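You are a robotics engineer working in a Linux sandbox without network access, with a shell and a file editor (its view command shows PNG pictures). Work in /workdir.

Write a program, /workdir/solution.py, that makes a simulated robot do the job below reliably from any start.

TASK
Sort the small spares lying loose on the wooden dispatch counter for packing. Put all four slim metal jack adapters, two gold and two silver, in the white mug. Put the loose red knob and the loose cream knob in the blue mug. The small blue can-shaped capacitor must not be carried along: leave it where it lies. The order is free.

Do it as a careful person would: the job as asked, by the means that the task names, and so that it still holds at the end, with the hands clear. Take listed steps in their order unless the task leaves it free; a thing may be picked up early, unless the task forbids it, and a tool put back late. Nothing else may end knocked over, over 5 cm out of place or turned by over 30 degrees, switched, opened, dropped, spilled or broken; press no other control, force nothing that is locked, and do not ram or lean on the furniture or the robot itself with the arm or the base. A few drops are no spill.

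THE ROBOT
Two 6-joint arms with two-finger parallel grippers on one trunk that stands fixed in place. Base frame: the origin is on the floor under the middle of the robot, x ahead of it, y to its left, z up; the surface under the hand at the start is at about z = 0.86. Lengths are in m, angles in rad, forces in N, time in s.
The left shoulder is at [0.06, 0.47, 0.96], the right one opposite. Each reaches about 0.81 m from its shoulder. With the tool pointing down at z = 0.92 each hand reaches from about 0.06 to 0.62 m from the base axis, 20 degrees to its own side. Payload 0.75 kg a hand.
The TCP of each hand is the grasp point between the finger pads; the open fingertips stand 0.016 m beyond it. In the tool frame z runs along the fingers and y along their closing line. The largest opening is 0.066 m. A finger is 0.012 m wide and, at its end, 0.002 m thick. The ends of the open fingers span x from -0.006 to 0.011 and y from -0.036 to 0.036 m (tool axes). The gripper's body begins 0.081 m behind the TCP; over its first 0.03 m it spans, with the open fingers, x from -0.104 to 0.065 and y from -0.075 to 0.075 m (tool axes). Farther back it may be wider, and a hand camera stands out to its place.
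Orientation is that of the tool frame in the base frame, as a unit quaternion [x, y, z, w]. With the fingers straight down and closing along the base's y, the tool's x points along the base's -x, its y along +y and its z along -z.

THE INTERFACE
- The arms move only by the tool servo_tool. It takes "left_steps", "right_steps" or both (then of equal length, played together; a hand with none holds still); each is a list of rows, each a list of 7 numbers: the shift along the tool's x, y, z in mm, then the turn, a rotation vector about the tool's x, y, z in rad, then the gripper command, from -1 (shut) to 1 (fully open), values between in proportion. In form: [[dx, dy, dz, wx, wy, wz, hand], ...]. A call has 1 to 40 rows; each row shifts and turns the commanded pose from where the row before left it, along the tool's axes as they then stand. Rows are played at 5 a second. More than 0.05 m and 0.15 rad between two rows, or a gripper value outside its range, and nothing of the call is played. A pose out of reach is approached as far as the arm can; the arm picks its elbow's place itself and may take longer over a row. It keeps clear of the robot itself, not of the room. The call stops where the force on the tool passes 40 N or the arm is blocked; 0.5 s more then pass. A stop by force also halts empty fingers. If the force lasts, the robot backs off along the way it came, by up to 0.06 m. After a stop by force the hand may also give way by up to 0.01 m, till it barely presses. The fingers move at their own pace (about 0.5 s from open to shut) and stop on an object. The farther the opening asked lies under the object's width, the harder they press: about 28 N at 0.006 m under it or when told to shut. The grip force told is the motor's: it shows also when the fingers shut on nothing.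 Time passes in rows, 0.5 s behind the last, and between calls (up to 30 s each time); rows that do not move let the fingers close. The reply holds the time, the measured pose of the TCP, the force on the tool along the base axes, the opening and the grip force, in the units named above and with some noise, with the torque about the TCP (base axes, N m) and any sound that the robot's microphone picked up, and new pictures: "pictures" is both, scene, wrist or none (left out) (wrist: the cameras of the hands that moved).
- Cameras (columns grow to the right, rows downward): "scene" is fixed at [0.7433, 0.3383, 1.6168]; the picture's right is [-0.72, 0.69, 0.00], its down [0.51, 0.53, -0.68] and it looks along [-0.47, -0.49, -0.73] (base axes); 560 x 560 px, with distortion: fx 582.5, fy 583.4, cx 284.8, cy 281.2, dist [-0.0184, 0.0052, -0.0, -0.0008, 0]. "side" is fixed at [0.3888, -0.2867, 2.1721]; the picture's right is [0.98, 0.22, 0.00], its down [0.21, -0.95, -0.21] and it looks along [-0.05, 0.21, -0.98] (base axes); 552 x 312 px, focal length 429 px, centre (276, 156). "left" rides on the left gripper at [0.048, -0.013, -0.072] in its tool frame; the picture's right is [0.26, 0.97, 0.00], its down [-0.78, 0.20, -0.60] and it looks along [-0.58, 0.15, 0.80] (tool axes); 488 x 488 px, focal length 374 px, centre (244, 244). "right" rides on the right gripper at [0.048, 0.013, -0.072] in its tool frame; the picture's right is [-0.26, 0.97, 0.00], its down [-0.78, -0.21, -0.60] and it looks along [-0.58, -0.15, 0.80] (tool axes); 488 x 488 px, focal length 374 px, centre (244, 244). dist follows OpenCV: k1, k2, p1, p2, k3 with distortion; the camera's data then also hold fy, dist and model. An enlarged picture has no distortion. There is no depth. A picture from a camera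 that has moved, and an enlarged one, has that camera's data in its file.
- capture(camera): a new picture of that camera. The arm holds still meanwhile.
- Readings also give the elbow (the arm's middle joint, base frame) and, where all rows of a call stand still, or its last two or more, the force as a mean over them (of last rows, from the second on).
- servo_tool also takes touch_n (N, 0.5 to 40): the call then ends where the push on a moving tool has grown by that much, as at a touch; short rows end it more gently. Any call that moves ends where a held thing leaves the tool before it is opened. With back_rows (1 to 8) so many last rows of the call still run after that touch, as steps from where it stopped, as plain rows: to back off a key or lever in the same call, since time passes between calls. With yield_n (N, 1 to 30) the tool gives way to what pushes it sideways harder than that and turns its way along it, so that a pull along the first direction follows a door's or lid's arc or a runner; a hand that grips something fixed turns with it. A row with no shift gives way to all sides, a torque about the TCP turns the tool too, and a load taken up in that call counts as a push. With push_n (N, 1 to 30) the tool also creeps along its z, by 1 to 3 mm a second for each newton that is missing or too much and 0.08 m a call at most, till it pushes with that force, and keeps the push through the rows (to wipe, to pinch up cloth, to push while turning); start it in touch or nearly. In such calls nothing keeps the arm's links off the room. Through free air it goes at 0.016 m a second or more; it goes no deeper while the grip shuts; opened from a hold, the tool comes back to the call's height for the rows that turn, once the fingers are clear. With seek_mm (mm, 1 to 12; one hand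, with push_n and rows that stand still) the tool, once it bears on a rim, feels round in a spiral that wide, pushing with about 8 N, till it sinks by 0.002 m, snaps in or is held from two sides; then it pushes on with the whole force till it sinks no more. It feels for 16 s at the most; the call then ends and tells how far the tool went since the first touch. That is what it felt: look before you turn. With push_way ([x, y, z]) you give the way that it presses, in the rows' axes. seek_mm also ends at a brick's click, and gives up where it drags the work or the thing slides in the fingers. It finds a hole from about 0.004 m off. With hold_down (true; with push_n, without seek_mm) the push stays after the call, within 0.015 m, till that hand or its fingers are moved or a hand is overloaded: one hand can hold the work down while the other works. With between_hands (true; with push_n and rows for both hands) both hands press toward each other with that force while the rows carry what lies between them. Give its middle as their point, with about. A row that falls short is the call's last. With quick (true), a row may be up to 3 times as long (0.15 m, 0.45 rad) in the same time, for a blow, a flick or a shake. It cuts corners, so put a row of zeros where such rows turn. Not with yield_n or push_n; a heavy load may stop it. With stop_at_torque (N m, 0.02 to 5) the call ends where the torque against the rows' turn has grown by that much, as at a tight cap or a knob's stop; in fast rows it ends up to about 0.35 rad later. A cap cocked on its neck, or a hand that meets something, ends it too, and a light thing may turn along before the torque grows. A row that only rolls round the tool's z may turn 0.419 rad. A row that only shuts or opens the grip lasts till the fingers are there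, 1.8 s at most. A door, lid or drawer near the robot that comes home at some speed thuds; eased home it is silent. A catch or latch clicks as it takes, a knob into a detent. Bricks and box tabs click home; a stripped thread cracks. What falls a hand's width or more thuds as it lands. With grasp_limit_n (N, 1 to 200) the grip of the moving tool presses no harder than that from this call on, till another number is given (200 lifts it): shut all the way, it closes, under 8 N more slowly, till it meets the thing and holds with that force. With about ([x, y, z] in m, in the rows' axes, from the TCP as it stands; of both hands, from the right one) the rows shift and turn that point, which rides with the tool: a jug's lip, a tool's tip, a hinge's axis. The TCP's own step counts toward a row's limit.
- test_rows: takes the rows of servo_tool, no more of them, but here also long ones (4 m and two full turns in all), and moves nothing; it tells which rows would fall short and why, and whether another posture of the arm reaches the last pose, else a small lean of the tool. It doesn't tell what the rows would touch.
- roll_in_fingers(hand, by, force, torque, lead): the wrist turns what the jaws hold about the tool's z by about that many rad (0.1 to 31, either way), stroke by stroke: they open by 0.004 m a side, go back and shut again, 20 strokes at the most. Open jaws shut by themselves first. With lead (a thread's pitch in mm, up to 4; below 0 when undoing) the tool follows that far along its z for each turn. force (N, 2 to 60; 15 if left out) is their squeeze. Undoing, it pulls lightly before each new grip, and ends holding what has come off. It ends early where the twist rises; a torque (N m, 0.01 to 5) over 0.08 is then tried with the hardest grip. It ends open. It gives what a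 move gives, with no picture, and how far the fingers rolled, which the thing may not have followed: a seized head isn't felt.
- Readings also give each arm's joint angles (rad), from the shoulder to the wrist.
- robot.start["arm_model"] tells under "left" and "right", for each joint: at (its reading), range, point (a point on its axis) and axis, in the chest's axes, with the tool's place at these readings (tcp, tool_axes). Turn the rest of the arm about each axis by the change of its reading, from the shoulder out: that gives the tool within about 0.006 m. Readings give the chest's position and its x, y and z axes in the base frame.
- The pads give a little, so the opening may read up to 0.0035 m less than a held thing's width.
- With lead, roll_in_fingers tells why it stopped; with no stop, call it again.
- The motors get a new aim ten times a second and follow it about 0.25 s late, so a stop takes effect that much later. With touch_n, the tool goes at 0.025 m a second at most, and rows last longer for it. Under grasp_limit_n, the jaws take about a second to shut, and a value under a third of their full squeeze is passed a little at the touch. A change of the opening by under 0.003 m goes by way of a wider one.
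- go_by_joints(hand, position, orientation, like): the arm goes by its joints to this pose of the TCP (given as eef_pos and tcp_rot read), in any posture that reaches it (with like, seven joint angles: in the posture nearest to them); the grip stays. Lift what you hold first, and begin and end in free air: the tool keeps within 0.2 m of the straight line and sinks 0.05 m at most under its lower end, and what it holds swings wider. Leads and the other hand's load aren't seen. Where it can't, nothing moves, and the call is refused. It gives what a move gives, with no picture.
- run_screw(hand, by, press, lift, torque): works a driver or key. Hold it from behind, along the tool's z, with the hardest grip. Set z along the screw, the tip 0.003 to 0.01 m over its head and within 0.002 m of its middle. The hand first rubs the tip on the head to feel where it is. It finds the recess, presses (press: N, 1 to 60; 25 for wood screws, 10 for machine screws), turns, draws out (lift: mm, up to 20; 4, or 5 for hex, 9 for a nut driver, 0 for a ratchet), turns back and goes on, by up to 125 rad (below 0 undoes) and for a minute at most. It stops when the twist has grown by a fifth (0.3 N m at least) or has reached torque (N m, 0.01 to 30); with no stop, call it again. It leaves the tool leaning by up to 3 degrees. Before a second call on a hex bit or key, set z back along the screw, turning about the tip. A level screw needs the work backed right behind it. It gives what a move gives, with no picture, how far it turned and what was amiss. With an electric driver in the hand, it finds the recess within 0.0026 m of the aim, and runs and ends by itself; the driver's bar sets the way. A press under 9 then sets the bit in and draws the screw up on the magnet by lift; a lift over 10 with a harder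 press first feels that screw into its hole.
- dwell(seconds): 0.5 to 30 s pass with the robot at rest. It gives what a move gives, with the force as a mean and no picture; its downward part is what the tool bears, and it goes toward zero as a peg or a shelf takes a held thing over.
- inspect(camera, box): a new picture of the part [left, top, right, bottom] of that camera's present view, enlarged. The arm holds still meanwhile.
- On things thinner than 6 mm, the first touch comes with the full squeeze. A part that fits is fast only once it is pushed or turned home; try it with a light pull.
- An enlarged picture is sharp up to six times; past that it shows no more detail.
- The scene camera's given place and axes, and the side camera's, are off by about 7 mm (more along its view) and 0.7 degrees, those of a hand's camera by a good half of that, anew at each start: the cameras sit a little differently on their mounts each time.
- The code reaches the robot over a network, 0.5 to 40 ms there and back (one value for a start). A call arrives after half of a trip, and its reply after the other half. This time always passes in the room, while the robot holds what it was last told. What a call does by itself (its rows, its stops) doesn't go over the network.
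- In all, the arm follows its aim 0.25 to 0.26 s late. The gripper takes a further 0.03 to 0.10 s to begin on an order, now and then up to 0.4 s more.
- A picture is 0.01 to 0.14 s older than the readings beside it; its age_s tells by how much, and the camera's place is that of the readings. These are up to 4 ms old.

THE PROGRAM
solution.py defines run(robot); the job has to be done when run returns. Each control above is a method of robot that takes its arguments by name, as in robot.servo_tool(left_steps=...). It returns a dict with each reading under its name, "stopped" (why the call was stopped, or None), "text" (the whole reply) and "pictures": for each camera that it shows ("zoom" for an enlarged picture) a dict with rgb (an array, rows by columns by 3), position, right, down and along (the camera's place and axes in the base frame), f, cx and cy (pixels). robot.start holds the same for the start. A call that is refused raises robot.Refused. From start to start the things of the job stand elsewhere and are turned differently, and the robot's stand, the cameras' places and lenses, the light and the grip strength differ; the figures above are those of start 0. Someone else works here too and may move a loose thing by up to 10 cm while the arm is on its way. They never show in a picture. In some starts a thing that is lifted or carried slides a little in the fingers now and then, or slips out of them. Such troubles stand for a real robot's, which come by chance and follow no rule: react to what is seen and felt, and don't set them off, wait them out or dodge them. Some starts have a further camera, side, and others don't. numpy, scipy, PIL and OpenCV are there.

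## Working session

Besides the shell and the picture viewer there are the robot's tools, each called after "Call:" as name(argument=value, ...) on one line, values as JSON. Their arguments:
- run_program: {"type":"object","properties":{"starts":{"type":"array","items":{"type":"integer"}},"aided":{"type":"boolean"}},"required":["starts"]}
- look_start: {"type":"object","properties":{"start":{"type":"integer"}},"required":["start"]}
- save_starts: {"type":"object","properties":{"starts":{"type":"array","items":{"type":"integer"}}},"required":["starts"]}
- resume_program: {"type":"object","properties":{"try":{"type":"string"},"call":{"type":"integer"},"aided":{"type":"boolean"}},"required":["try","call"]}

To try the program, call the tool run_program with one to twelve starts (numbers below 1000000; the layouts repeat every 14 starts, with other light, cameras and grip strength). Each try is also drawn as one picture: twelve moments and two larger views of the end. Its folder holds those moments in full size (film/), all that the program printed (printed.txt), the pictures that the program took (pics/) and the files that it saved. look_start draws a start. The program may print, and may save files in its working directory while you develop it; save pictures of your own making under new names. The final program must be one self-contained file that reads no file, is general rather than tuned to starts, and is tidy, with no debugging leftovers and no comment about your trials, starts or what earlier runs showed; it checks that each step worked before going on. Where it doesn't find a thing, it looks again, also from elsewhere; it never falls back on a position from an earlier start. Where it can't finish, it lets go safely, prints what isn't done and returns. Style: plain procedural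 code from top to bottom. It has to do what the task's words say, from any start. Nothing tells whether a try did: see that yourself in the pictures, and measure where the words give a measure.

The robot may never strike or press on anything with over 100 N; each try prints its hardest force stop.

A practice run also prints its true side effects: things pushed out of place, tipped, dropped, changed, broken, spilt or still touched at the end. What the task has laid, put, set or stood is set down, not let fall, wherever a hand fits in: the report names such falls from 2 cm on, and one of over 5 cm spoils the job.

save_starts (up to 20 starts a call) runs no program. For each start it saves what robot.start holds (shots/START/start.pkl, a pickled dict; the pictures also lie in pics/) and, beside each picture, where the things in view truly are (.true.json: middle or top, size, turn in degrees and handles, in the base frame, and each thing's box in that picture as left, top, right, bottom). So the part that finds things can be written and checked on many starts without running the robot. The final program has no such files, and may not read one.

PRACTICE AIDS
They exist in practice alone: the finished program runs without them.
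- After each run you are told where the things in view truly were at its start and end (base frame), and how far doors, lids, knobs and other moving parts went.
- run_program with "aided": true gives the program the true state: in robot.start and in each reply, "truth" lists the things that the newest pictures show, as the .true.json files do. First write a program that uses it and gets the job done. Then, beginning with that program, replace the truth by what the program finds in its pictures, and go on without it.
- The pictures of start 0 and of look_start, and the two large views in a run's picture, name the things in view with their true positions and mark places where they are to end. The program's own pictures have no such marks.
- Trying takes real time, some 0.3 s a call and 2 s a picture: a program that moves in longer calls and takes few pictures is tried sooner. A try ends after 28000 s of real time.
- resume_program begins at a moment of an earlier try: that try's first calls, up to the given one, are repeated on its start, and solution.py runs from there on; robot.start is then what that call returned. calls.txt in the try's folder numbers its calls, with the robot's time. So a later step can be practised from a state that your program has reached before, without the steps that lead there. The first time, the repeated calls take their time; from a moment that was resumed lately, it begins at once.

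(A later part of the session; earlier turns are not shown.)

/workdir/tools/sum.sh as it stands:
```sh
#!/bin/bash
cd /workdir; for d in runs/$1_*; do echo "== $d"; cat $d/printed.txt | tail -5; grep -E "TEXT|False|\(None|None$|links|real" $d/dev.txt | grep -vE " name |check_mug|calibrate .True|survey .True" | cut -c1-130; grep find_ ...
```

Call:
run_program(starts=[148,162,176,190,204,142,149,140])

```text
start 148: the program ran to its end; ended at 410 s after 233 calls; force stops 0; side effects: none; picture: runs/014_start148/film.png
truly, at the start (base frame, m): jack adapter middle [0.579, -0.041, 0.866], turned 29.0 degrees; mug middle [0.613, -0.168, 0.907], turned -90.0 degrees; jack adapter middle [0.507, -0.125, 0.866], turned 177.0 degrees; jack adapter middle [0.34, -0.114, 0.866], turned -9.0 degrees; jack adapter middle [0.397, -0.013, 0.866], turned -114.0 degrees; spare knob middle [0.486, -0.055, 0.869], turned 163.0 degrees; mug middle [0.613, 0.068, 0.907], turned 90.0 degrees; spare knob middle [0.471, 0.113, 0.869], turned -141.0 degrees; capacitor middle [0.326, 0.14, 0.869], turned 178.0 degrees; rubber stamp middle [0.41, 0.23, 0.896], turned 90.0 degrees; tape box middle [0.473, -0.347, 0.87], turned 94.0 degrees; ink pad middle [0.41, 0.37, 0.866], turned 93.0 degrees; scale tare button middle [0.584, 0.25, 0.909], slid to -0.0 (shut 0.0, open 0.004)
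truly, at the end (base frame, m): jack adapter middle [0.625, -0.125, 0.896], turned -25.0 degrees; mug middle [0.613, -0.168, 0.907], turned -90.0 degrees; jack adapter middle [0.612, -0.139, 0.873], turned -88.0 degrees; jack adapter middle [0.609, -0.162, 0.873], turned -104.0 degrees; jack adapter middle [0.609, -0.15, 0.879], turned 86.0 degrees; spare knob middle [0.626, 0.04, 0.876], turned -176.0 degrees; mug middle [0.613, 0.068, 0.907], turned 90.0 degrees; spare knob middle [0.601, 0.059, 0.876], turned -70.0 degrees; capacitor middle [0.326, 0.14, 0.869], turned 178.0 degrees; ink pad middle [0.41, 0.37, 0.866], turned 93.0 degrees; dispatch card middle [0.41, 0.65, 0.86], turned 90.0 degrees; compact disc case middle [0.43, -0.67, 0.865], turned 100.0 degrees; tape box middle [0.473, -0.347, 0.87], turned 94.0 degrees; wrapper power switch middle [0.537, -0.56, 0.899], turned to -0.0 degrees (shut 0.0, open 38.0); wrapper seal button middle [0.546, -0.62, 0.903], slid to -0.0 (shut 0.0, open 0.004); rubber stamp middle [0.41, 0.23, 0.896], turned 90.0 degrees
truly, parts that move: scale tare button slides from 0 (shut) to 4 (open) mm: -0 at the start, -0 to -0 on the way, -0 at the end; wrapper power switch turns from 0 (shut) to 38 (open) degrees: -0 at the start, -0 to -0 on the way, -0 at the end; top label drawer slides from 0 (shut) to 368 (open) mm: 0 at the start, 0 to 0 on the way, 0 at the end; rewinder feed reel turns from 0 (shut) to 360 (open) degrees: 0 at the start, 0 to 0 on the way, 0 at the end; top shirt drawer slides from 0 (shut) to 368 (open) mm: 0 at the start, 0 to 0 on the way, 0 at the end; rewinder crank turns from 0 (shut) to 360 (open) degrees: 0 at the start, 0 to 0 on the way, 0 at the end; shrink wrapper hood turns from 0 (shut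) to 70 (open) degrees: -0 at the start, -0 to -0 on the way, -0 at the end; wrapper seal button slides from 0 (shut) to 4 (open) mm: -0 at the start, -0 to -0 on the way, -0 at the end

start 162: the program ran to its end; ended at 524 s after 292 calls; force stops 0; side effects: none; picture: runs/014_start162/film.png
truly, at the start (base frame, m): jack adapter middle [0.579, -0.041, 0.866], turned 29.0 degrees; mug middle [0.613, -0.168, 0.907], turned -90.0 degrees; jack adapter middle [0.507, -0.125, 0.866], turned 177.0 degrees; jack adapter middle [0.34, -0.114, 0.866], turned -9.0 degrees; jack adapter middle [0.397, -0.013, 0.866], turned -114.0 degrees; spare knob middle [0.486, -0.055, 0.869], turned 163.0 degrees; mug middle [0.613, 0.068, 0.907], turned 90.0 degrees; spare knob middle [0.471, 0.113, 0.869], turned -141.0 degrees; capacitor middle [0.326, 0.14, 0.869], turned 178.0 degrees; rubber stamp middle [0.41, 0.23, 0.896], turned 90.0 degrees; tape box middle [0.473, -0.347, 0.87], turned 94.0 degrees; scale tare button middle [0.584, 0.25, 0.909], slid to -0.0 (shut 0.0, open 0.004); ink pad middle [0.41, 0.37, 0.866], turned 93.0 degrees
truly, at the end (base frame, m): jack adapter middle [0.6, -0.147, 0.88], turned -19.0 degrees; mug middle [0.613, -0.168, 0.907], turned -90.0 degrees; jack adapter middle [0.612, -0.145, 0.886], turned 157.0 degrees; jack adapter middle [0.611, -0.15, 0.873], turned -64.0 degrees; jack adapter middle [0.615, -0.157, 0.883], turned 150.0 degrees; spare knob middle [0.621, 0.051, 0.876], turned 174.0 degrees; mug middle [0.613, 0.068, 0.907], turned 90.0 degrees; spare knob middle [0.593, 0.054, 0.878], turned -145.0 degrees; capacitor middle [0.326, 0.14, 0.869], turned 178.0 degrees; ink pad middle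 [0.41, 0.37, 0.866], turned 93.0 degrees; dispatch card middle [0.41, 0.65, 0.86], turned 90.0 degrees; compact disc case middle [0.43, -0.67, 0.865], turned 100.0 degrees; tape box middle [0.473, -0.347, 0.87], turned 94.0 degrees; wrapper power switch middle [0.537, -0.56, 0.899], turned to -0.0 degrees (shut 0.0, open 38.0); wrapper seal button middle [0.546, -0.62, 0.903], slid to -0.0 (shut 0.0, open 0.004); rubber stamp middle [0.41, 0.23, 0.896], turned 90.0 degrees
truly, parts that move: scale tare button slides from 0 (shut) to 4 (open) mm: -0 at the start, -0 to -0 on the way, -0 at the end; wrapper power switch turns from 0 (shut) to 38 (open) degrees: -0 at the start, -0 to -0 on the way, -0 at the end; top label drawer slides from 0 (shut) to 368 (open) mm: 0 at the start, 0 to 0 on the way, 0 at the end; rewinder feed reel turns from 0 (shut) to 360 (open) degrees: 0 at the start, 0 to 0 on the way, 0 at the end; top shirt drawer slides from 0 (shut) to 368 (open) mm: 0 at the start, 0 to 0 on the way, 0 at the end; rewinder crank turns from 0 (shut) to 360 (open) degrees: 0 at the start, 0 to 0 on the way, 0 at the end; shrink wrapper hood turns from 0 (shut) to 70 (open) degrees: -0 at the start, -0 to -0 on the way, -0 at the end; wrapper seal button slides from 0 (shut) to 4 (open) mm: -0 at the start, -0 to -0 on the way, -0 at the end

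start 176: the program ran to its end; ended at 506 s after 286 calls; force stops 0; side effects: none; picture: runs/014_start176/film.png
truly, at the start (base frame, m): jack adapter middle [0.579, -0.041, 0.866], turned 29.0 degrees; mug middle [0.613, -0.168, 0.907], turned -90.0 degrees; jack adapter middle [0.507, -0.125, 0.866], turned 177.0 degrees; jack adapter middle [0.34, -0.114, 0.866], turned -9.0 degrees; jack adapter middle [0.397, -0.013, 0.866], turned -114.0 degrees; spare knob middle [0.486, -0.055, 0.869], turned 163.0 degrees; mug middle [0.613, 0.068, 0.907], turned 90.0 degrees; spare knob middle [0.471, 0.113, 0.869], turned -141.0 degrees; capacitor middle [0.326, 0.14, 0.869], turned 178.0 degrees; rubber stamp middle [0.41, 0.23, 0.896], turned 90.0 degrees; tape box middle [0.473, -0.347, 0.87], turned 94.0 degrees; ink pad middle [0.41, 0.37, 0.866], turned 93.0 degrees; scale tare button middle [0.584, 0.25, 0.909], slid to -0.0 (shut 0.0, open 0.004)
truly, at the end (base frame, m): jack adapter middle [0.554, -0.174, 0.873], turned -45.0 degrees; mug middle [0.56, -0.195, 0.907], turned -92.0 degrees; jack adapter middle [0.572, -0.185, 0.882], turned -90.0 degrees; jack adapter middle [0.556, -0.185, 0.878], turned -152.0 degrees; jack adapter middle [0.556, -0.17, 0.886], turned -54.0 degrees; spare knob middle [0.604, 0.068, 0.878], turned -144.0 degrees; mug middle [0.613, 0.068, 0.907], turned 90.0 degrees; spare knob middle [0.621, 0.048, 0.878], turned -174.0 degrees; capacitor middle [0.326, 0.14, 0.869], turned 178.0 degrees; ink pad middle [0.41, 0.37, 0.866], turned 93.0 degrees; dispatch card middle [0.41, 0.65, 0.86], turned 90.0 degrees; compact disc case middle [0.43, -0.67, 0.865], turned 100.0 degrees; tape box middle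 [0.473, -0.347, 0.87], turned 94.0 degrees; wrapper power switch middle [0.537, -0.56, 0.899], turned to -0.0 degrees (shut 0.0, open 38.0); wrapper seal button middle [0.546, -0.62, 0.903], slid to -0.0 (shut 0.0, open 0.004); rubber stamp middle [0.41, 0.23, 0.896], turned 90.0 degrees
truly, parts that move: scale tare button slides from 0 (shut) to 4 (open) mm: -0 at the start, -0 to -0 on the way, -0 at the end; wrapper power switch turns from 0 (shut) to 38 (open) degrees: -0 at the start, -0 to -0 on the way, -0 at the end; top label drawer slides from 0 (shut) to 368 (open) mm: 0 at the start, 0 to 0 on the way, 0 at the end; rewinder feed reel turns from 0 (shut) to 360 (open) degrees: 0 at the start, 0 to 0 on the way, 0 at the end; top shirt drawer slides from 0 (shut) to 368 (open) mm: 0 at the start, 0 to 0 on the way, 0 at the end; rewinder crank turns from 0 (shut) to 360 (open) degrees: 0 at the start, 0 to 0 on the way, 0 at the end; shrink wrapper hood turns from 0 (shut) to 70 (open) degrees: -0 at the start, -0 to -0 on the way, -0 at the end; wrapper seal button slides from 0 (shut) to 4 (open) mm: -0 at the start, -0 to -0 on the way, -0 at the end

start 190: the program ran to its end; ended at 911 s after 498 calls; force stops 0; side effects: none; picture: runs/014_start190/film.png
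truly, at the start (base frame, m): jack adapter middle [0.579, -0.041, 0.866], turned 29.0 degrees; mug middle [0.613, -0.168, 0.907], turned -90.0 degrees; jack adapter middle [0.507, -0.125, 0.866], turned 177.0 degrees; jack adapter middle [0.34, -0.114, 0.866], turned -8.0 degrees; jack adapter middle [0.397, -0.013, 0.866], turned -114.0 degrees; spare knob middle [0.486, -0.055, 0.869], turned 163.0 degrees; mug middle [0.613, 0.068, 0.907], turned 90.0 degrees; spare knob middle [0.471, 0.113, 0.869], turned -141.0 degrees; capacitor middle [0.326, 0.14, 0.869], turned 178.0 degrees; rubber stamp middle [0.41, 0.23, 0.896], turned 90.0 degrees; tape box middle [0.473, -0.346, 0.87], turned 94.0 degrees; ink pad middle [0.41, 0.37, 0.866], turned 93.0 degrees; scale tare button middle [0.584, 0.25, 0.909], slid to -0.0 (shut 0.0, open 0.004)
truly, at the end (base frame, m): jack adapter middle [0.601, -0.154, 0.878], turned -166.0 degrees; mug middle [0.613, -0.168, 0.907], turned -90.0 degrees; jack adapter middle [0.617, -0.152, 0.888], turned -90.0 degrees; jack adapter middle [0.614, -0.156, 0.873], turned 104.0 degrees; jack adapter middle [0.613, -0.146, 0.88], turned 144.0 degrees; spare knob middle [0.593, 0.053, 0.876], turned -161.0 degrees; mug middle [0.613, 0.068, 0.907], turned 90.0 degrees; spare knob middle [0.62, 0.049, 0.876], turned -84.0 degrees; capacitor middle [0.326, 0.14, 0.869], turned 178.0 degrees; ink pad middle [0.41, 0.37, 0.866], turned 93.0 degrees; dispatch card middle [0.41, 0.65, 0.86], turned 90.0 degrees; compact disc case middle [0.43, -0.67, 0.865], turned 100.0 degrees; tape box middle [0.473, -0.346, 0.87], turned 94.0 degrees; wrapper power switch middle [0.537, -0.56, 0.899], turned to -0.0 degrees (shut 0.0, open 38.0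); wrapper seal button middle [0.546, -0.62, 0.903], slid to -0.0 (shut 0.0, open 0.004); rubber stamp middle [0.41, 0.23, 0.896], turned 90.0 degrees
truly, parts that move: scale tare button slides from 0 (shut) to 4 (open) mm: -0 at the start, -0 to -0 on the way, -0 at the end; top label drawer slides from 0 (shut) to 368 (open) mm: 0 at the start, 0 to 0 on the way, 0 at the end; rewinder feed reel turns from 0 (shut) to 360 (open) degrees: 0 at the start, 0 to 0 on the way, 0 at the end; rewinder crank turns from 0 (shut) to 360 (open) degrees: 0 at the start, 0 to 0 on the way, 0 at the end; top shirt drawer slides from 0 (shut) to 368 (open) mm: 0 at the start, 0 to 0 on the way, 0 at the end; shrink wrapper hood turns from 0 (shut) to 70 (open) degrees: -0 at the start, -0 to -0 on the way, -0 at the end; wrapper power switch turns from 0 (shut) to 38 (open) degrees: -0 at the start, -0 to -0 on the way, -0 at the end; wrapper seal button slides from 0 (shut) to 4 (open) mm: -0 at the start, -0 to -0 on the way, -0 at the end

start 204: the program ran to its end; ended at 442 s after 247 calls; force stops 0; side effects: none; picture: runs/014_start204/film.png
truly, at the start (base frame, m): jack adapter middle [0.579, -0.041, 0.866], turned 29.0 degrees; mug middle [0.613, -0.168, 0.907], turned -90.0 degrees; jack adapter middle [0.507, -0.125, 0.866], turned 177.0 degrees; jack adapter middle [0.34, -0.114, 0.866], turned -9.0 degrees; jack adapter middle [0.397, -0.013, 0.866], turned -114.0 degrees; spare knob middle [0.486, -0.055, 0.869], turned 163.0 degrees; mug middle [0.613, 0.068, 0.907], turned 90.0 degrees; spare knob middle [0.471, 0.113, 0.869], turned -141.0 degrees; capacitor middle [0.326, 0.14, 0.869], turned 178.0 degrees; rubber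 stamp middle [0.41, 0.23, 0.896], turned 90.0 degrees; tape box middle [0.473, -0.347, 0.87], turned 94.0 degrees; ink pad middle [0.41, 0.37, 0.866], turned 93.0 degrees; scale tare button middle [0.584, 0.25, 0.909], slid to -0.0 (shut 0.0, open 0.004)
truly, at the end (base frame, m): jack adapter middle [0.605, -0.147, 0.873], turned -35.0 degrees; mug middle [0.613, -0.168, 0.907], turned -90.0 degrees; jack adapter middle [0.619, -0.138, 0.89], turned -133.0 degrees; jack adapter middle [0.606, -0.161, 0.878], turned -124.0 degrees; jack adapter middle [0.614, -0.152, 0.881], turned -85.0 degrees; spare knob middle [0.619, 0.034, 0.876], turned -147.0 degrees; mug middle [0.613, 0.068, 0.907], turned 90.0 degrees; spare knob middle [0.61, 0.056, 0.876], turned -169.0 degrees; capacitor middle [0.326, 0.14, 0.869], turned 178.0 degrees; ink pad middle [0.41, 0.37, 0.866], turned 93.0 degrees; dispatch card middle [0.41, 0.65, 0.86], turned 90.0 degrees; compact disc case middle [0.43, -0.67, 0.865], turned 100.0 degrees; tape box middle [0.473, -0.347, 0.87], turned 94.0 degrees; wrapper power switch middle [0.537, -0.56, 0.899], turned to -0.0 degrees (shut 0.0, open 38.0); wrapper seal button middle [0.546, -0.62, 0.903], slid to -0.0 (shut 0.0, open 0.004); rubber stamp middle [0.41, 0.23, 0.896], turned 90.0 degrees
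truly, parts that move: scale tare button slides from 0 (shut) to 4 (open) mm: -0 at the start, -0 to -0 on the way, -0 at the end; wrapper power switch turns from 0 (shut) to 38 (open) degrees: -0 at the start, -0 to -0 on the way, -0 at the end; top label drawer slides from 0 (shut) to 368 (open) mm: 0 at the start, 0 to 0 on the way, 0 at the end; printer print button slides from 0 (shut) to 4 (open) mm: -0 at the start, -0 to -0 on the way, -0 at the end; rewinder feed reel turns from 0 (shut) to 360 (open) degrees: 0 at the start, 0 to 0 on the way, 0 at the end; top shirt drawer slides from 0 (shut) to 368 (open) mm: 0 at the start, 0 to 0 on the way, 0 at the end; rewinder crank turns from 0 (shut) to 360 (open) degrees: 0 at the start, 0 to 0 on the way, 0 at the end; shrink wrapper hood turns from 0 (shut) to 70 (open) degrees: -0 at the start, -0 to -0 on the way, -0 at the end

start 142: the program ran to its end; ended at 1069 s after 617 calls; force stops 0; side effects: none; picture: runs/014_start142/film.png
truly, at the start (base frame, m): jack adapter middle [0.396, -0.045, 0.866], turned -45.0 degrees; mug middle [0.549, -0.267, 0.907], turned 159.0 degrees; jack adapter middle [0.404, -0.235, 0.866], turned 86.0 degrees; jack adapter middle [0.429, -0.316, 0.866], turned 98.0 degrees; jack adapter middle [0.454, -0.169, 0.866], turned -122.0 degrees; spare knob middle [0.522, -0.14, 0.869], turned 137.0 degrees; mug middle [0.549, 0.058, 0.907], turned -85.0 degrees; spare knob middle [0.473, 0.04, 0.869], turned 172.0 degrees; capacitor middle [0.324, 0.093, 0.869], turned 149.0 degrees; rubber stamp middle [0.41, 0.23, 0.896], turned 90.0 degrees; tape box middle [0.43, -0.44, 0.87], turned 94.0 degrees; scale tare button middle [0.584, 0.25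, 0.909], slid to -0.0 (shut 0.0, open 0.004); ink pad middle [0.41, 0.37, 0.866], turned 93.0 degrees
truly, at the end (base frame, m): jack adapter middle [0.564, -0.284, 0.873], turned 89.0 degrees; mug middle [0.549, -0.267, 0.907], turned 160.0 degrees; jack adapter middle [0.568, -0.257, 0.896], turned 118.0 degrees; jack adapter middle [0.569, -0.277, 0.883], turned -89.0 degrees; jack adapter middle [0.563, -0.27, 0.873], turned -87.0 degrees; spare knob middle [0.365, -0.003, 0.869], turned 179.0 degrees; mug middle [0.549, 0.058, 0.907], turned -85.0 degrees; spare knob middle [0.534, 0.077, 0.876], turned 38.0 degrees; capacitor middle [0.324, 0.093, 0.869], turned 149.0 degrees; tape box middle [0.43, -0.44, 0.87], turned 94.0 degrees; ink pad middle [0.41, 0.37, 0.866], turned 93.0 degrees; dispatch card middle [0.41, 0.65, 0.86], turned 90.0 degrees; compact disc case middle [0.43, -0.67, 0.865], turned 100.0 degrees; wrapper power switch middle [0.537, -0.56, 0.899], turned to -0.0 degrees (shut 0.0, open 38.0); wrapper seal button middle [0.546, -0.62, 0.903], slid to -0.0 (shut 0.0, open 0.004); rubber stamp middle [0.41, 0.23, 0.896], turned 90.0 degrees
truly, parts that move: scale tare button slides from 0 (shut) to 4 (open) mm: -0 at the start, -0 to -0 on the way, -0 at the end; top label drawer slides from 0 (shut) to 368 (open) mm: 0 at the start, 0 to 0 on the way, 0 at the end; rewinder feed reel turns from 0 (shut) to 360 (open) degrees: 0 at the start, 0 to 0 on the way, 0 at the end; rewinder crank turns from 0 (shut) to 360 (open) degrees: 0 at the start, 0 to 0 on the way, 0 at the end; top shirt drawer slides from 0 (shut) to 368 (open) mm: 0 at the start, 0 to 0 on the way, 0 at the end; shrink wrapper hood turns from 0 (shut) to 70 (open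) degrees: -0 at the start, -0 to -0 on the way, -0 at the end; wrapper power switch turns from 0 (shut) to 38 (open) degrees: -0 at the start, -0 to -0 on the way, -0 at the end; wrapper seal button slides from 0 (shut) to 4 (open) mm: -0 at the start, -0 to -0 on the way, -0 at the end
Not done: 1 knob(s) not seen to arrive in the blue mug.

start 149: the program ran to its end; ended at 417 s after 231 calls; force stops 0; side effects: none; picture: runs/014_start149/film.png
truly, at the start (base frame, m): jack adapter middle [0.397, -0.034, 0.866], turned -2.0 degrees; mug middle [0.572, -0.177, 0.907], turned 121.0 degrees; jack adapter middle [0.47, -0.286, 0.866], turned -101.0 degrees; jack adapter middle [0.338, -0.185, 0.866], turned 92.0 degrees; jack adapter middle [0.383, -0.122, 0.866], turned -152.0 degrees; spare knob middle [0.463, -0.18, 0.869], turned -67.0 degrees; mug middle [0.561, 0.055, 0.907], turned 97.0 degrees; spare knob middle [0.325, -0.037, 0.869], turned -166.0 degrees; capacitor middle [0.375, 0.035, 0.869], turned -45.0 degrees; ink pad middle [0.41, 0.37, 0.866], turned 93.0 degrees; dispatch card middle [0.41, 0.65, 0.86], turned 90.0 degrees; rubber stamp middle [0.41, 0.23, 0.896], turned 90.0 degrees; scale tare button middle [0.584, 0.25, 0.909], slid to -0.0 (shut 0.0, open 0.004); tape box middle [0.43, -0.415, 0.87], turned 94.0 degrees; printer print button middle [0.715, 0.635, 0.974], slid to -0.0 (shut 0.0, open 0.004); parcel scale middle [0.71, 0.35, 0.887], turned -90.0 degrees
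truly, at the end (base frame, m): jack adapter middle [0.581, -0.193, 0.873], turned -55.0 degrees; mug middle [0.572, -0.177, 0.907], turned 121.0 degrees; jack adapter middle [0.569, -0.186, 0.876], turned -10.0 degrees; jack adapter middle [0.58, -0.187, 0.884], turned 143.0 degrees; jack adapter middle [0.602, -0.197, 0.896], turned -122.0 degrees; spare knob middle [0.571, 0.046, 0.876], turned -64.0 degrees; mug middle [0.561, 0.055, 0.907], turned 97.0 degrees; spare knob middle [0.556, 0.025, 0.878], turned -158.0 degrees; capacitor middle [0.375, 0.035, 0.869], turned -45.0 degrees; tape box middle [0.43, -0.415, 0.87], turned 94.0 degrees; ink pad middle [0.41, 0.37, 0.866], turned 93.0 degrees; dispatch card middle [0.41, 0.65, 0.86], turned 90.0 degrees; compact disc case middle [0.43, -0.67, 0.865], turned 100.0 degrees; wrapper power switch middle [0.537, -0.56, 0.899], turned to -0.0 degrees (shut 0.0, open 38.0); wrapper seal button middle [0.546, -0.62, 0.903], slid to -0.0 (shut 0.0, open 0.004); rubber stamp middle [0.41, 0.23, 0.896], turned 90.0 degrees
truly, parts that move: scale tare button slides from 0 (shut) to 4 (open) mm: -0 at the start, -0 to -0 on the way, -0 at the end; printer print button slides from 0 (shut) to 4 (open) mm: -0 at the start, -0 to -0 on the way, -0 at the end; wrapper power switch turns from 0 (shut) to 38 (open) degrees: -0 at the start, -0 to -0 on the way, -0 at the end; rewinder feed reel turns from 0 (shut) to 360 (open) degrees: 0 at the start, 0 to 0 on the way, 0 at the end; top label drawer slides from 0 (shut) to 368 (open) mm: 0 at the start, 0 to 0 on the way, 0 at the end; top shirt drawer slides from 0 (shut) to 368 (open) mm: 0 at the start, 0 to 0 on the way, 0 at the end; rewinder crank turns from 0 (shut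) to 360 (open) degrees: 0 at the start, 0 to 0 on the way, 0 at the end; shrink wrapper hood turns from 0 (shut) to 70 (open) degrees: -0 at the start, -0 to -0 on the way, -0 at the end

start 140: the program ran to its end; ended at 579 s after 318 calls; force stops 0; side effects: none; picture: runs/014_start140/film.png
truly, at the start (base frame, m): jack adapter middle [0.43, -0.134, 0.866], turned -72.0 degrees; mug middle [0.584, -0.12, 0.907], turned 27.0 degrees; jack adapter middle [0.49, -0.082, 0.866], turned 175.0 degrees; jack adapter middle [0.343, -0.263, 0.866], turned -100.0 degrees; jack adapter middle [0.33, -0.041, 0.866], turned 46.0 degrees; spare knob middle [0.459, 0.014, 0.869], turned -90.0 degrees; mug middle [0.58, 0.047, 0.907], turned -45.0 degrees; spare knob middle [0.428, 0.113, 0.869], turned -27.0 degrees; capacitor middle [0.365, 0.083, 0.869], turned 17.0 degrees; rubber stamp middle [0.41, 0.23, 0.896], turned 90.0 degrees; tape box middle [0.43, -0.388, 0.87], turned 94.0 degrees; ink pad middle [0.41, 0.37, 0.866], turned 93.0 degrees; scale tare button middle [0.584, 0.25, 0.909], slid to -0.0 (shut 0.0, open 0.004)
truly, at the end (base frame, m): jack adapter middle [0.568, -0.13, 0.873], turned -34.0 degrees; mug middle [0.584, -0.12, 0.907], turned 27.0 degrees; jack adapter middle [0.556, -0.124, 0.873], turned 159.0 degrees; jack adapter middle [0.566, -0.142, 0.881], turned 113.0 degrees; jack adapter middle [0.573, -0.129, 0.886], turned -123.0 degrees; spare knob middle [0.58, 0.045, 0.878], turned 175.0 degrees; mug middle [0.58, 0.047, 0.907], turned -45.0 degrees; spare knob middle [0.564, 0.061, 0.876], turned 110.0 degrees; capacitor middle [0.365, 0.083, 0.869], turned 17.0 degrees; tape box middle [0.43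, -0.388, 0.87], turned 94.0 degrees; ink pad middle [0.41, 0.37, 0.866], turned 93.0 degrees; dispatch card middle [0.41, 0.65, 0.86], turned 90.0 degrees; compact disc case middle [0.43, -0.67, 0.865], turned 100.0 degrees; wrapper power switch middle [0.537, -0.56, 0.899], turned to -0.0 degrees (shut 0.0, open 38.0); wrapper seal button middle [0.546, -0.62, 0.903], slid to -0.0 (shut 0.0, open 0.004); rubber stamp middle [0.41, 0.23, 0.896], turned 90.0 degrees
truly, parts that move: scale tare button slides from 0 (shut) to 4 (open) mm: -0 at the start, -0 to -0 on the way, -0 at the end; top label drawer slides from 0 (shut) to 368 (open) mm: 0 at the start, 0 to 0 on the way, 0 at the end; printer print button slides from 0 (shut) to 4 (open) mm: -0 at the start, -0 to -0 on the way, -0 at the end; rewinder feed reel turns from 0 (shut) to 360 (open) degrees: 0 at the start, 0 to 0 on the way, 0 at the end; rewinder crank turns from 0 (shut) to 360 (open) degrees: 0 at the start, 0 to 0 on the way, 0 at the end; top shirt drawer slides from 0 (shut) to 368 (open) mm: 0 at the start, 0 to 0 on the way, 0 at the end; wrapper power switch turns from 0 (shut) to 38 (open) degrees: -0 at the start, -0 to -0 on the way, -0 at the end; wrapper seal button slides from 0 (shut) to 4 (open) mm: -0 at the start, -0 to -0 on the way, -0 at the end
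```

```bash
cd /workdir && ls runs | tail -30 && tools/sum.sh 014; grep "lower" runs/014_*/dev.txt | head -150
```

```text
010_start98
011_start101
011_start102
011_start103
011_start104
011_start110
012_start112
012_start113
012_start115
012_start117
012_start118
012_start119
012_start122
012_start123
012_start124
012_start125
013_start128
013_start130
013_start131
013_start134
013_start135
013_start138
014_start140
014_start142
014_start148
014_start149
014_start162
014_start176
014_start190
014_start204
== runs/014_start140
[30 t=49.7] calibrate links 73 marks 3647 miss 0.28
[112 t=193.7] lower False err [-0.1  3.3 24.9]
[112 t=193.7] put_in False
[202 t=359.1]    TEXT ['stopped in row 10 (right hand): the held thing left the tool; the commanded pose is now the measured one']
[204 t=362.8] pick_up (False, 0.0261)
[318 t=579.1] real 1235 cpu 47
adapter(326,-31,-45)0.66 adapter(325,-30,-45)0.66 adapter(324,-34,-45)0.50 adapter(322,-32,-45)0.58 | mug 0.44 0.47 | chg 0.295 0.328 
== runs/014_start142
Not done: 1 knob(s) not seen to arrive in the blue mug.
[30 t=48.8] calibrate links 84 marks 4107 miss 0.29
[72 t=125.3] lower False err [-2.4  1.5 26.2]
[72 t=125.3] put_in False
[148 t=253.6] lower False err [-0.9  2.3 25. ]
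[148 t=253.6] put_in False
[226 t=381.2] lower False err [-0.6  1.9 26.6]
[226 t=381.2] put_in False
[315 t=537.5] plan_move knob(535,-140,0)0.71 right grasp [ 7  3 25] release None
[343 t=589.3] lower False err [-1.6  1.1 26.2]
[343 t=589.3] put_in False
[399 t=685.0] lower False err [-1.   1.7 26.5]
[399 t=685.0] put_in False
[451 t=776.8] lower False err [-3.1  1.9 27.4]
[451 t=776.8] put_in False
[503 t=868.1] lower False err [ 0.5  2.1 27. ]
[503 t=868.1] put_in False
[556 t=961.7] lower False err [ 0.3  3.3 25.1]
[556 t=961.7] put_in False
[608 t=1053.1] lower False err [-0.1  1.7 26.9]
[608 t=1053.1] put_in False
[613 t=1060.0] settle False n=3 err [ 0.6 -3.4  8. ]
[617 t=1069.3] real 2022 cpu 80
adapter(428,-321,10)0.68 | mug 0.41 0.41 | chg 0.41 0.42 
== runs/014_start148
[30 t=49.3] calibrate links 79 marks 3987 miss 0.35
[123 t=216.3] lower False err [ 2.  -4.3 25.1]
[126 t=220.7] pick_up (False, 0.0381)
[233 t=410.0] real 927 cpu 35
| mug 0.46 0.49 | chg 0.355 0.361 
== runs/014_start149
[30 t=49.2] calibrate links 78 marks 3716 miss 0.31
[119 t=213.3] still_there False
[121 t=216.8] pick_up (False, 0.0261)
[231 t=417.3] real 970 cpu 35
knob(331,-34,0)0.64 | mug 0.53 0.67 | chg 0.3 0.33 
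== runs/014_start162
[30 t=49.4] calibrate links 79 marks 3978 miss 0.30
[90 t=156.0] lower False err [-0.1 -1.  25.7]
[90 t=156.0] put_in False
[132 t=244.5] still_there False
[135 t=249.4] pick_up (False, 0.0258)
[292 t=524.1] real 1150 cpu 43
| mug 0.42 0.44 | chg 0.352 0.385 
== runs/014_start176
[30 t=50.0] calibrate links 82 marks 4140 miss 0.26
[172 t=302.5] lower False err [-0.4  4.5 25.2]
[172 t=302.5] put_in False
[286 t=506.1] real 1150 cpu 43
| mug 0.45 0.54 | chg 0.453 0.479 
== runs/014_start190
[30 t=48.9] calibrate links 81 marks 4063 miss 0.29
[85 t=152.9] lower False err [-0.3 -2.3 26.2]
[85 t=152.9] put_in False
[130 t=242.4] still_there False
[132 t=246.5] pick_up (False, 0.0259)
[176 t=330.6] lower False err [-1.8  5.5 25.2]
[176 t=330.6] put_in False
[227 t=424.2] pick_up (False, 0.0379)
[297 t=544.9] pick_up (False, 0.0379)
[369 t=674.7] lower False err [-2.4  2.7 24.9]
[369 t=674.7] put_in False
[430 t=780.1] plan_move knob(445,-238,0)0.60 right grasp [-10 -13  69] release None
[498 t=910.7] real 1804 cpu 76
knob(445,-240,0)0.61 knob(445,-238,0)0.60 | mug 0.43 0.52 | chg 0.154 0.286 
== runs/014_start204
[30 t=49.9] calibrate links 80 marks 4053 miss 0.27
[90 t=153.7] lower False err [-1.5 -1.1 26.2]
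[90 t=153.7] put_in False
[247 t=441.7] real 1029 cpu 36
| mug 0.45 0.54 | chg 0.339 0.343 
runs/014_start140/dev.txt:[34 t=71.5] lower True err [-0.5  2.5  2.6]
runs/014_start140/dev.txt:[45 t=89.5] lower True err [-0.  -3.3 24. ]
runs/014_start140/dev.txt:[57 t=107.2] lower True err [ 0.2  1.5 14.9]
runs/014_start140/dev.txt:[66 t=118.2] lower True err [-0.3 -1.  24.8]
runs/014_start140/dev.txt:[81 t=149.4] lower True err [-1.9 -2.6 22.3]
runs/014_start140/dev.txt:[92 t=161.6] lower True err [-1.1  1.5 22.7]
runs/014_start140/dev.txt:[103 t=183.5] lower True err [-0.5  0.5 21. ]
runs/014_start140/dev.txt:[112 t=193.7] lower False err [-0.1  3.3 24.9]
runs/014_start140/dev.txt:[114 t=198.8] lower True err [-1.2 -0.3  4.3]
runs/014_start140/dev.txt:[153 t=276.8] lower True err [-0.6 -1.8  5.7]
runs/014_start140/dev.txt:[163 t=288.9] lower True err [ 0.4  2.8 24.1]
runs/014_start140/dev.txt:[177 t=317.1] lower True err [-1.6 -1.7 11.5]
runs/014_start140/dev.txt:[186 t=328.7] lower True err [4.3 0.5 5.9]
runs/014_start140/dev.txt:[197 t=353.1] lower True err [1.2 1.9 5.7]
runs/014_start140/dev.txt:[268 t=485.3] lower True err [1.1 2.1 3.6]
runs/014_start140/dev.txt:[276 t=500.6] lower True err [ 2.1  1.2 20.8]
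runs/014_start142/dev.txt:[34 t=70.0] lower True err [-0.3 -0.8  0.1]
runs/014_start142/dev.txt:[43 t=81.2] lower True err [ 1.1 -3.3 19.4]
runs/014_start142/dev.txt:[58 t=111.6] lower True err [-0.7 -1.3 -0.1]
runs/014_start142/dev.txt:[72 t=125.3] lower False err [-2.4  1.5 26.2]
runs/014_start142/dev.txt:[74 t=130.6] lower True err [-1.6  1.3  1.4]
runs/014_start142/dev.txt:[116 t=201.1] lower True err [1.5 1.3 4.5]
runs/014_start142/dev.txt:[124 t=211.3] lower True err [-0.3 -1.3 18.3]
runs/014_start142/dev.txt:[139 t=243.2] lower True err [ 0.1 -2.   5.1]
runs/014_start142/dev.txt:[148 t=253.6] lower False err [-0.9  2.3 25. ]
runs/014_start142/dev.txt:[150 t=258.4] lower True err [-0.2 -0.4  1.4]
runs/014_start142/dev.txt:[193 t=330.1] lower True err [-0.4  0.5 14.1]
runs/014_start142/dev.txt:[202 t=343.0] lower True err [ 4.4 -1.2  7.1]
runs/014_start142/dev.txt:[217 t=370.7] lower True err [ 0.3 -1.7  0.2]
runs/014_start142/dev.txt:[226 t=381.2] lower False err [-0.6  1.9 26.6]
runs/014_start142/dev.txt:[228 t=385.9] lower True err [-0.7 -0.4  3.1]
runs/014_start142/dev.txt:[267 t=461.9] lower True err [-0.3 -2.5  4.4]
runs/014_start142/dev.txt:[276 t=472.3] lower True err [-0.7  3.4 23.8]
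runs/014_start142/dev.txt:[291 t=501.5] lower True err [-0.1 -0.2 12.9]
runs/014_start142/dev.txt:[304 t=519.3] lower True err [3.7 1.4 5.5]
runs/014_start142/dev.txt:[317 t=547.6] lower True err [1.2 0.5 1.8]
runs/014_start142/dev.txt:[325 t=559.4] lower True err [-1.5  1.3  0.7]
runs/014_start142/dev.txt:[332 t=577.5] lower True err [-1.8 -0.9  0.8]
runs/014_start142/dev.txt:[343 t=589.3] lower False err [-1.6  1.1 26.2]
runs/014_start142/dev.txt:[345 t=595.0] lower True err [-2.  -0.6  1.7]
runs/014_start142/dev.txt:[390 t=674.6] lower True err [ 0.9 -0.8  4.2]
runs/014_start142/dev.txt:[399 t=685.0] lower False err [-1.   1.7 26.5]
runs/014_start142/dev.txt:[401 t=689.7] lower True err [-1.2 -0.8  5.7]
runs/014_start142/dev.txt:[442 t=766.6] lower True err [-1.5  0.8  1.5]
runs/014_start142/dev.txt:[451 t=776.8] lower False err [-3.1  1.9 27.4]
runs/014_start142/dev.txt:[453 t=781.9] lower True err [-0.9 -0.2 -0.3]
runs/014_start142/dev.txt:[494 t=857.8] lower True err [ 0.4 -0.2  3. ]
runs/014_start142/dev.txt:[503 t=868.1] lower False err [ 0.5  2.1 27. ]
runs/014_start142/dev.txt:[505 t=872.8] lower True err [-1.3 -0.8  4.7]
runs/014_start142/dev.txt:[547 t=951.4] lower True err [-0.  -0.9  3.6]
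runs/014_start142/dev.txt:[556 t=961.7] lower False err [ 0.3  3.3 25.1]
runs/014_start142/dev.txt:[558 t=966.3] lower True err [-2.8 -0.4  1.5]
runs/014_start142/dev.txt:[599 t=1042.7] lower True err [-1.  -1.2  4.3]
runs/014_start142/dev.txt:[608 t=1053.1] lower False err [-0.1  1.7 26.9]
runs/014_start142/dev.txt:[610 t=1057.7] lower True err [-1.4 -0.1  2.5]
runs/014_start148/dev.txt:[34 t=70.9] lower True err [-1.2 -3.2 19.7]
runs/014_start148/dev.txt:[44 t=83.1] lower True err [ 5.9 -0.   4. ]
runs/014_start148/dev.txt:[55 t=101.9] lower True err [-0.3  1.4  2.7]
runs/014_start148/dev.txt:[68 t=117.7] lower True err [-0.6 -3.1 24.3]
runs/014_start148/dev.txt:[80 t=137.1] lower True err [ 1.9 -0.1 24.1]
runs/014_start148/dev.txt:[89 t=149.9] lower True err [-2.4  0.6 24.3]
runs/014_start148/dev.txt:[101 t=175.0] lower True err [ 1.4 -0.8  1.1]
runs/014_start148/dev.txt:[109 t=185.6] lower True err [-2.2 -1.1 19.8]
runs/014_start148/dev.txt:[123 t=216.3] lower False err [ 2.  -4.3 25.1]
runs/014_start148/dev.txt:[160 t=290.6] lower True err [ 1.  -2.2 12.4]
runs/014_start148/dev.txt:[170 t=301.7] lower True err [ 0.1  3.  24.6]
runs/014_start148/dev.txt:[182 t=325.1] lower True err [-0.4 -2.  17.5]
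runs/014_start148/dev.txt:[192 t=336.9] lower True err [-0.2  3.7 23.8]
runs/014_start149/dev.txt:[34 t=72.6] lower True err [-0.2  2.3  3.7]
runs/014_start149/dev.txt:[43 t=84.2] lower True err [-1.2 -3.7 21.4]
runs/014_start149/dev.txt:[56 t=109.7] lower True err [ 1.7  2.3 11.1]
runs/014_start149/dev.txt:[65 t=121.5] lower True err [2.5 2.  4.9]
runs/014_start149/dev.txt:[79 t=149.2] lower True err [ 2.4 -0.9 18. ]
runs/014_start149/dev.txt:[88 t=160.4] lower True err [-2.2 -0.6 -7.1]
runs/014_start149/dev.txt:[98 t=179.5] lower True err [ 0.6 -0.5 18.7]
runs/014_start149/dev.txt:[107 t=191.5] lower True err [ 1.9 -2.3  5.9]
runs/014_start149/dev.txt:[118 t=213.3] lower True err [-5.  -2.9 12.4]
runs/014_start149/dev.txt:[155 t=282.3] lower True err [ 1.8  3.9 16.5]
runs/014_start149/dev.txt:[165 t=298.0] lower True err [3.5 1.  5.6]
runs/014_start149/dev.txt:[181 t=333.4] lower True err [-1.8  0.8  3. ]
runs/014_start149/dev.txt:[190 t=344.1] lower True err [ 0.4  3.8 16.7]
runs/014_start162/dev.txt:[34 t=71.1] lower True err [ 1.6  2.2 17.6]
runs/014_start162/dev.txt:[43 t=82.7] lower True err [5.2 0.1 0.5]
runs/014_start162/dev.txt:[54 t=102.3] lower True err [-0.8 -0.5  2. ]
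runs/014_start162/dev.txt:[67 t=117.9] lower True err [-3.1 -2.7 22.6]
runs/014_start162/dev.txt:[80 t=138.9] lower True err [0.8 1.7 9.2]
runs/014_start162/dev.txt:[90 t=156.0] lower False err [-0.1 -1.  25.7]
runs/014_start162/dev.txt:[93 t=168.3] lower True err [ 0.6 -0.6  0.4]
runs/014_start162/dev.txt:[131 t=244.5] lower True err [-0.6 -1.   2.2]
runs/014_start162/dev.txt:[170 t=323.6] lower True err [ 1.1 -1.6 13.3]
runs/014_start162/dev.txt:[185 t=338.8] lower True err [-1.2  4.4 24. ]
runs/014_start162/dev.txt:[200 t=369.0] lower True err [ 1.6  1.9 21.2]
runs/014_start162/dev.txt:[209 t=379.8] lower True err [-0.5 -2.4 24.5]
runs/014_start162/dev.txt:[221 t=405.1] lower True err [ 2.7 -2.3  4.6]
runs/014_start162/dev.txt:[231 t=416.5] lower True err [-1.5  2.2 23.4]
runs/014_start162/dev.txt:[243 t=442.2] lower True err [ 0.9  0.8 -0.1]
runs/014_start162/dev.txt:[252 t=453.8] lower True err [-0.4 -2.  22.3]
runs/014_start176/dev.txt:[66 t=133.6] lower True err [0.  0.3 0.5]
runs/014_start176/dev.txt:[79 t=149.2] lower True err [-1.4 -3.5 23.5]
runs/014_start176/dev.txt:[91 t=173.6] lower True err [0.3 2.1 9.7]
runs/014_start176/dev.txt:[100 t=184.8] lower True err [ 1.  -0.9 20.4]
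runs/014_start176/dev.txt:[112 t=210.3] lower True err [-0.8  0.   2.1]
runs/014_start176/dev.txt:[122 t=227.3] lower True err [-0.8 -2.  22.5]
runs/014_start176/dev.txt:[134 t=245.1] lower True err [-0.3 -0.1  3. ]
runs/014_start176/dev.txt:[143 t=256.4] lower True err [-0.2 -3.  22. ]
runs/014_start176/dev.txt:[159 t=289.1] lower True err [-0.2 -0.5  1.5]
runs/014_start176/dev.txt:[172 t=302.5] lower False err [-0.4  4.5 25.2]
runs/014_start176/dev.txt:[174 t=308.2] lower True err [-1.6 -1.7 -0.8]
runs/014_start176/dev.txt:[213 t=387.6] lower True err [ 0.4 -1.8  4.8]
runs/014_start176/dev.txt:[222 t=399.0] lower True err [ 0.9  3.9 23.2]
runs/014_start176/dev.txt:[235 t=422.9] lower True err [ 2.6 -1.8 18.4]
runs/014_start176/dev.txt:[246 t=435.2] lower True err [-2.2  0.3 24.7]
runs/014_start190/dev.txt:[34 t=72.1] lower True err [ 0.1  0.5 18.7]
runs/014_start190/dev.txt:[43 t=83.6] lower True err [ 2.5 -0.2  5.7]
runs/014_start190/dev.txt:[54 t=104.1] lower True err [ 1.1  0.  -0.4]
runs/014_start190/dev.txt:[65 t=118.4] lower True err [-1.4 -1.7 19.1]
runs/014_start190/dev.txt:[76 t=137.6] lower True err [0.5 0.7 4.5]
runs/014_start190/dev.txt:[85 t=152.9] lower False err [-0.3 -2.3 26.2]
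runs/014_start190/dev.txt:[88 t=165.1] lower True err [-0.5  1.9  3.1]
runs/014_start190/dev.txt:[129 t=242.4] lower True err [ 0.2  1.6 -0.9]
runs/014_start190/dev.txt:[167 t=320.4] lower True err [-0.9  0.1  5.6]
runs/014_start190/dev.txt:[176 t=330.6] lower False err [-1.8  5.5 25.2]
runs/014_start190/dev.txt:[178 t=335.9] lower True err [-2.1  2.4 -0.7]
runs/014_start190/dev.txt:[220 t=415.4] lower True err [-0.2 -1.8  5.4]
runs/014_start190/dev.txt:[260 t=487.8] lower True err [ 2.7  3.1 13.6]
runs/014_start190/dev.txt:[276 t=503.7] lower True err [-0.6 -0.8 20.1]
runs/014_start190/dev.txt:[290 t=535.2] lower True err [-1.3 -1.4  2. ]
runs/014_start190/dev.txt:[331 t=612.8] lower True err [-0.3 -0.6  0.5]
runs/014_start190/dev.txt:[343 t=626.3] lower True err [-0.8  0.6 23.6]
runs/014_start190/dev.txt:[359 t=663.0] lower True err [ 2.  -2.  22.7]
runs/014_start190/dev.txt:[369 t=674.7] lower False err [-2.4  2.7 24.9]
runs/014_start190/dev.txt:[371 t=680.0] lower True err [ 0.5 -0.7  2.6]
runs/014_start190/dev.txt:[411 t=756.6] lower True err [-1.  -0.5  4.8]
runs/014_start190/dev.txt:[420 t=767.3] lower True err [-0.5  4.5 18.6]
runs/014_start190/dev.txt:[433 t=792.8] lower True err [1.2 0.9 4.5]
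runs/014_start190/dev.txt:[440 t=804.9] lower True err [-0.2  0.9 -1. ]
runs/014_start190/dev.txt:[449 t=828.8] lower True err [ 0.3 -3.3  5.7]
runs/014_start190/dev.txt:[459 t=840.3] lower True err [-0.3  2.8 17. ]
runs/014_start204/dev.txt:[34 t=69.0] lower True err [-0.2  1.3 -0.9]
runs/014_start204/dev.txt:[49 t=86.2] lower True err [-2.5 -3.5 22.2]
runs/014_start204/dev.txt:[61 t=106.3] lower True err [-0.2 -0.4 18.1]
runs/014_start204/dev.txt:[70 t=118.2] lower True err [4.4 0.1 0.3]
runs/014_start204/dev.txt:[81 t=141.0] lower True err [ 0.8 -0.7 21.8]
runs/014_start204/dev.txt:[90 t=153.7] lower False err [-1.5 -1.1 26.2]
runs/014_start204/dev.txt:[92 t=159.4] lower True err [-1.3  2.7  3.5]
runs/014_start204/dev.txt:[131 t=234.6] lower True err [-1.   0.8  1.6]
runs/014_start204/dev.txt:[139 t=244.8] lower True err [-0.7 -0.  24.1]
runs/014_start204/dev.txt:[153 t=276.3] lower True err [ 0.9 -1.8 18.3]
runs/014_start204/dev.txt:[163 t=287.9] lower True err [-0.9  4.6 24.6]
runs/014_start204/dev.txt:[176 t=315.4] lower True err [-0.4  2.1  3.6]
```

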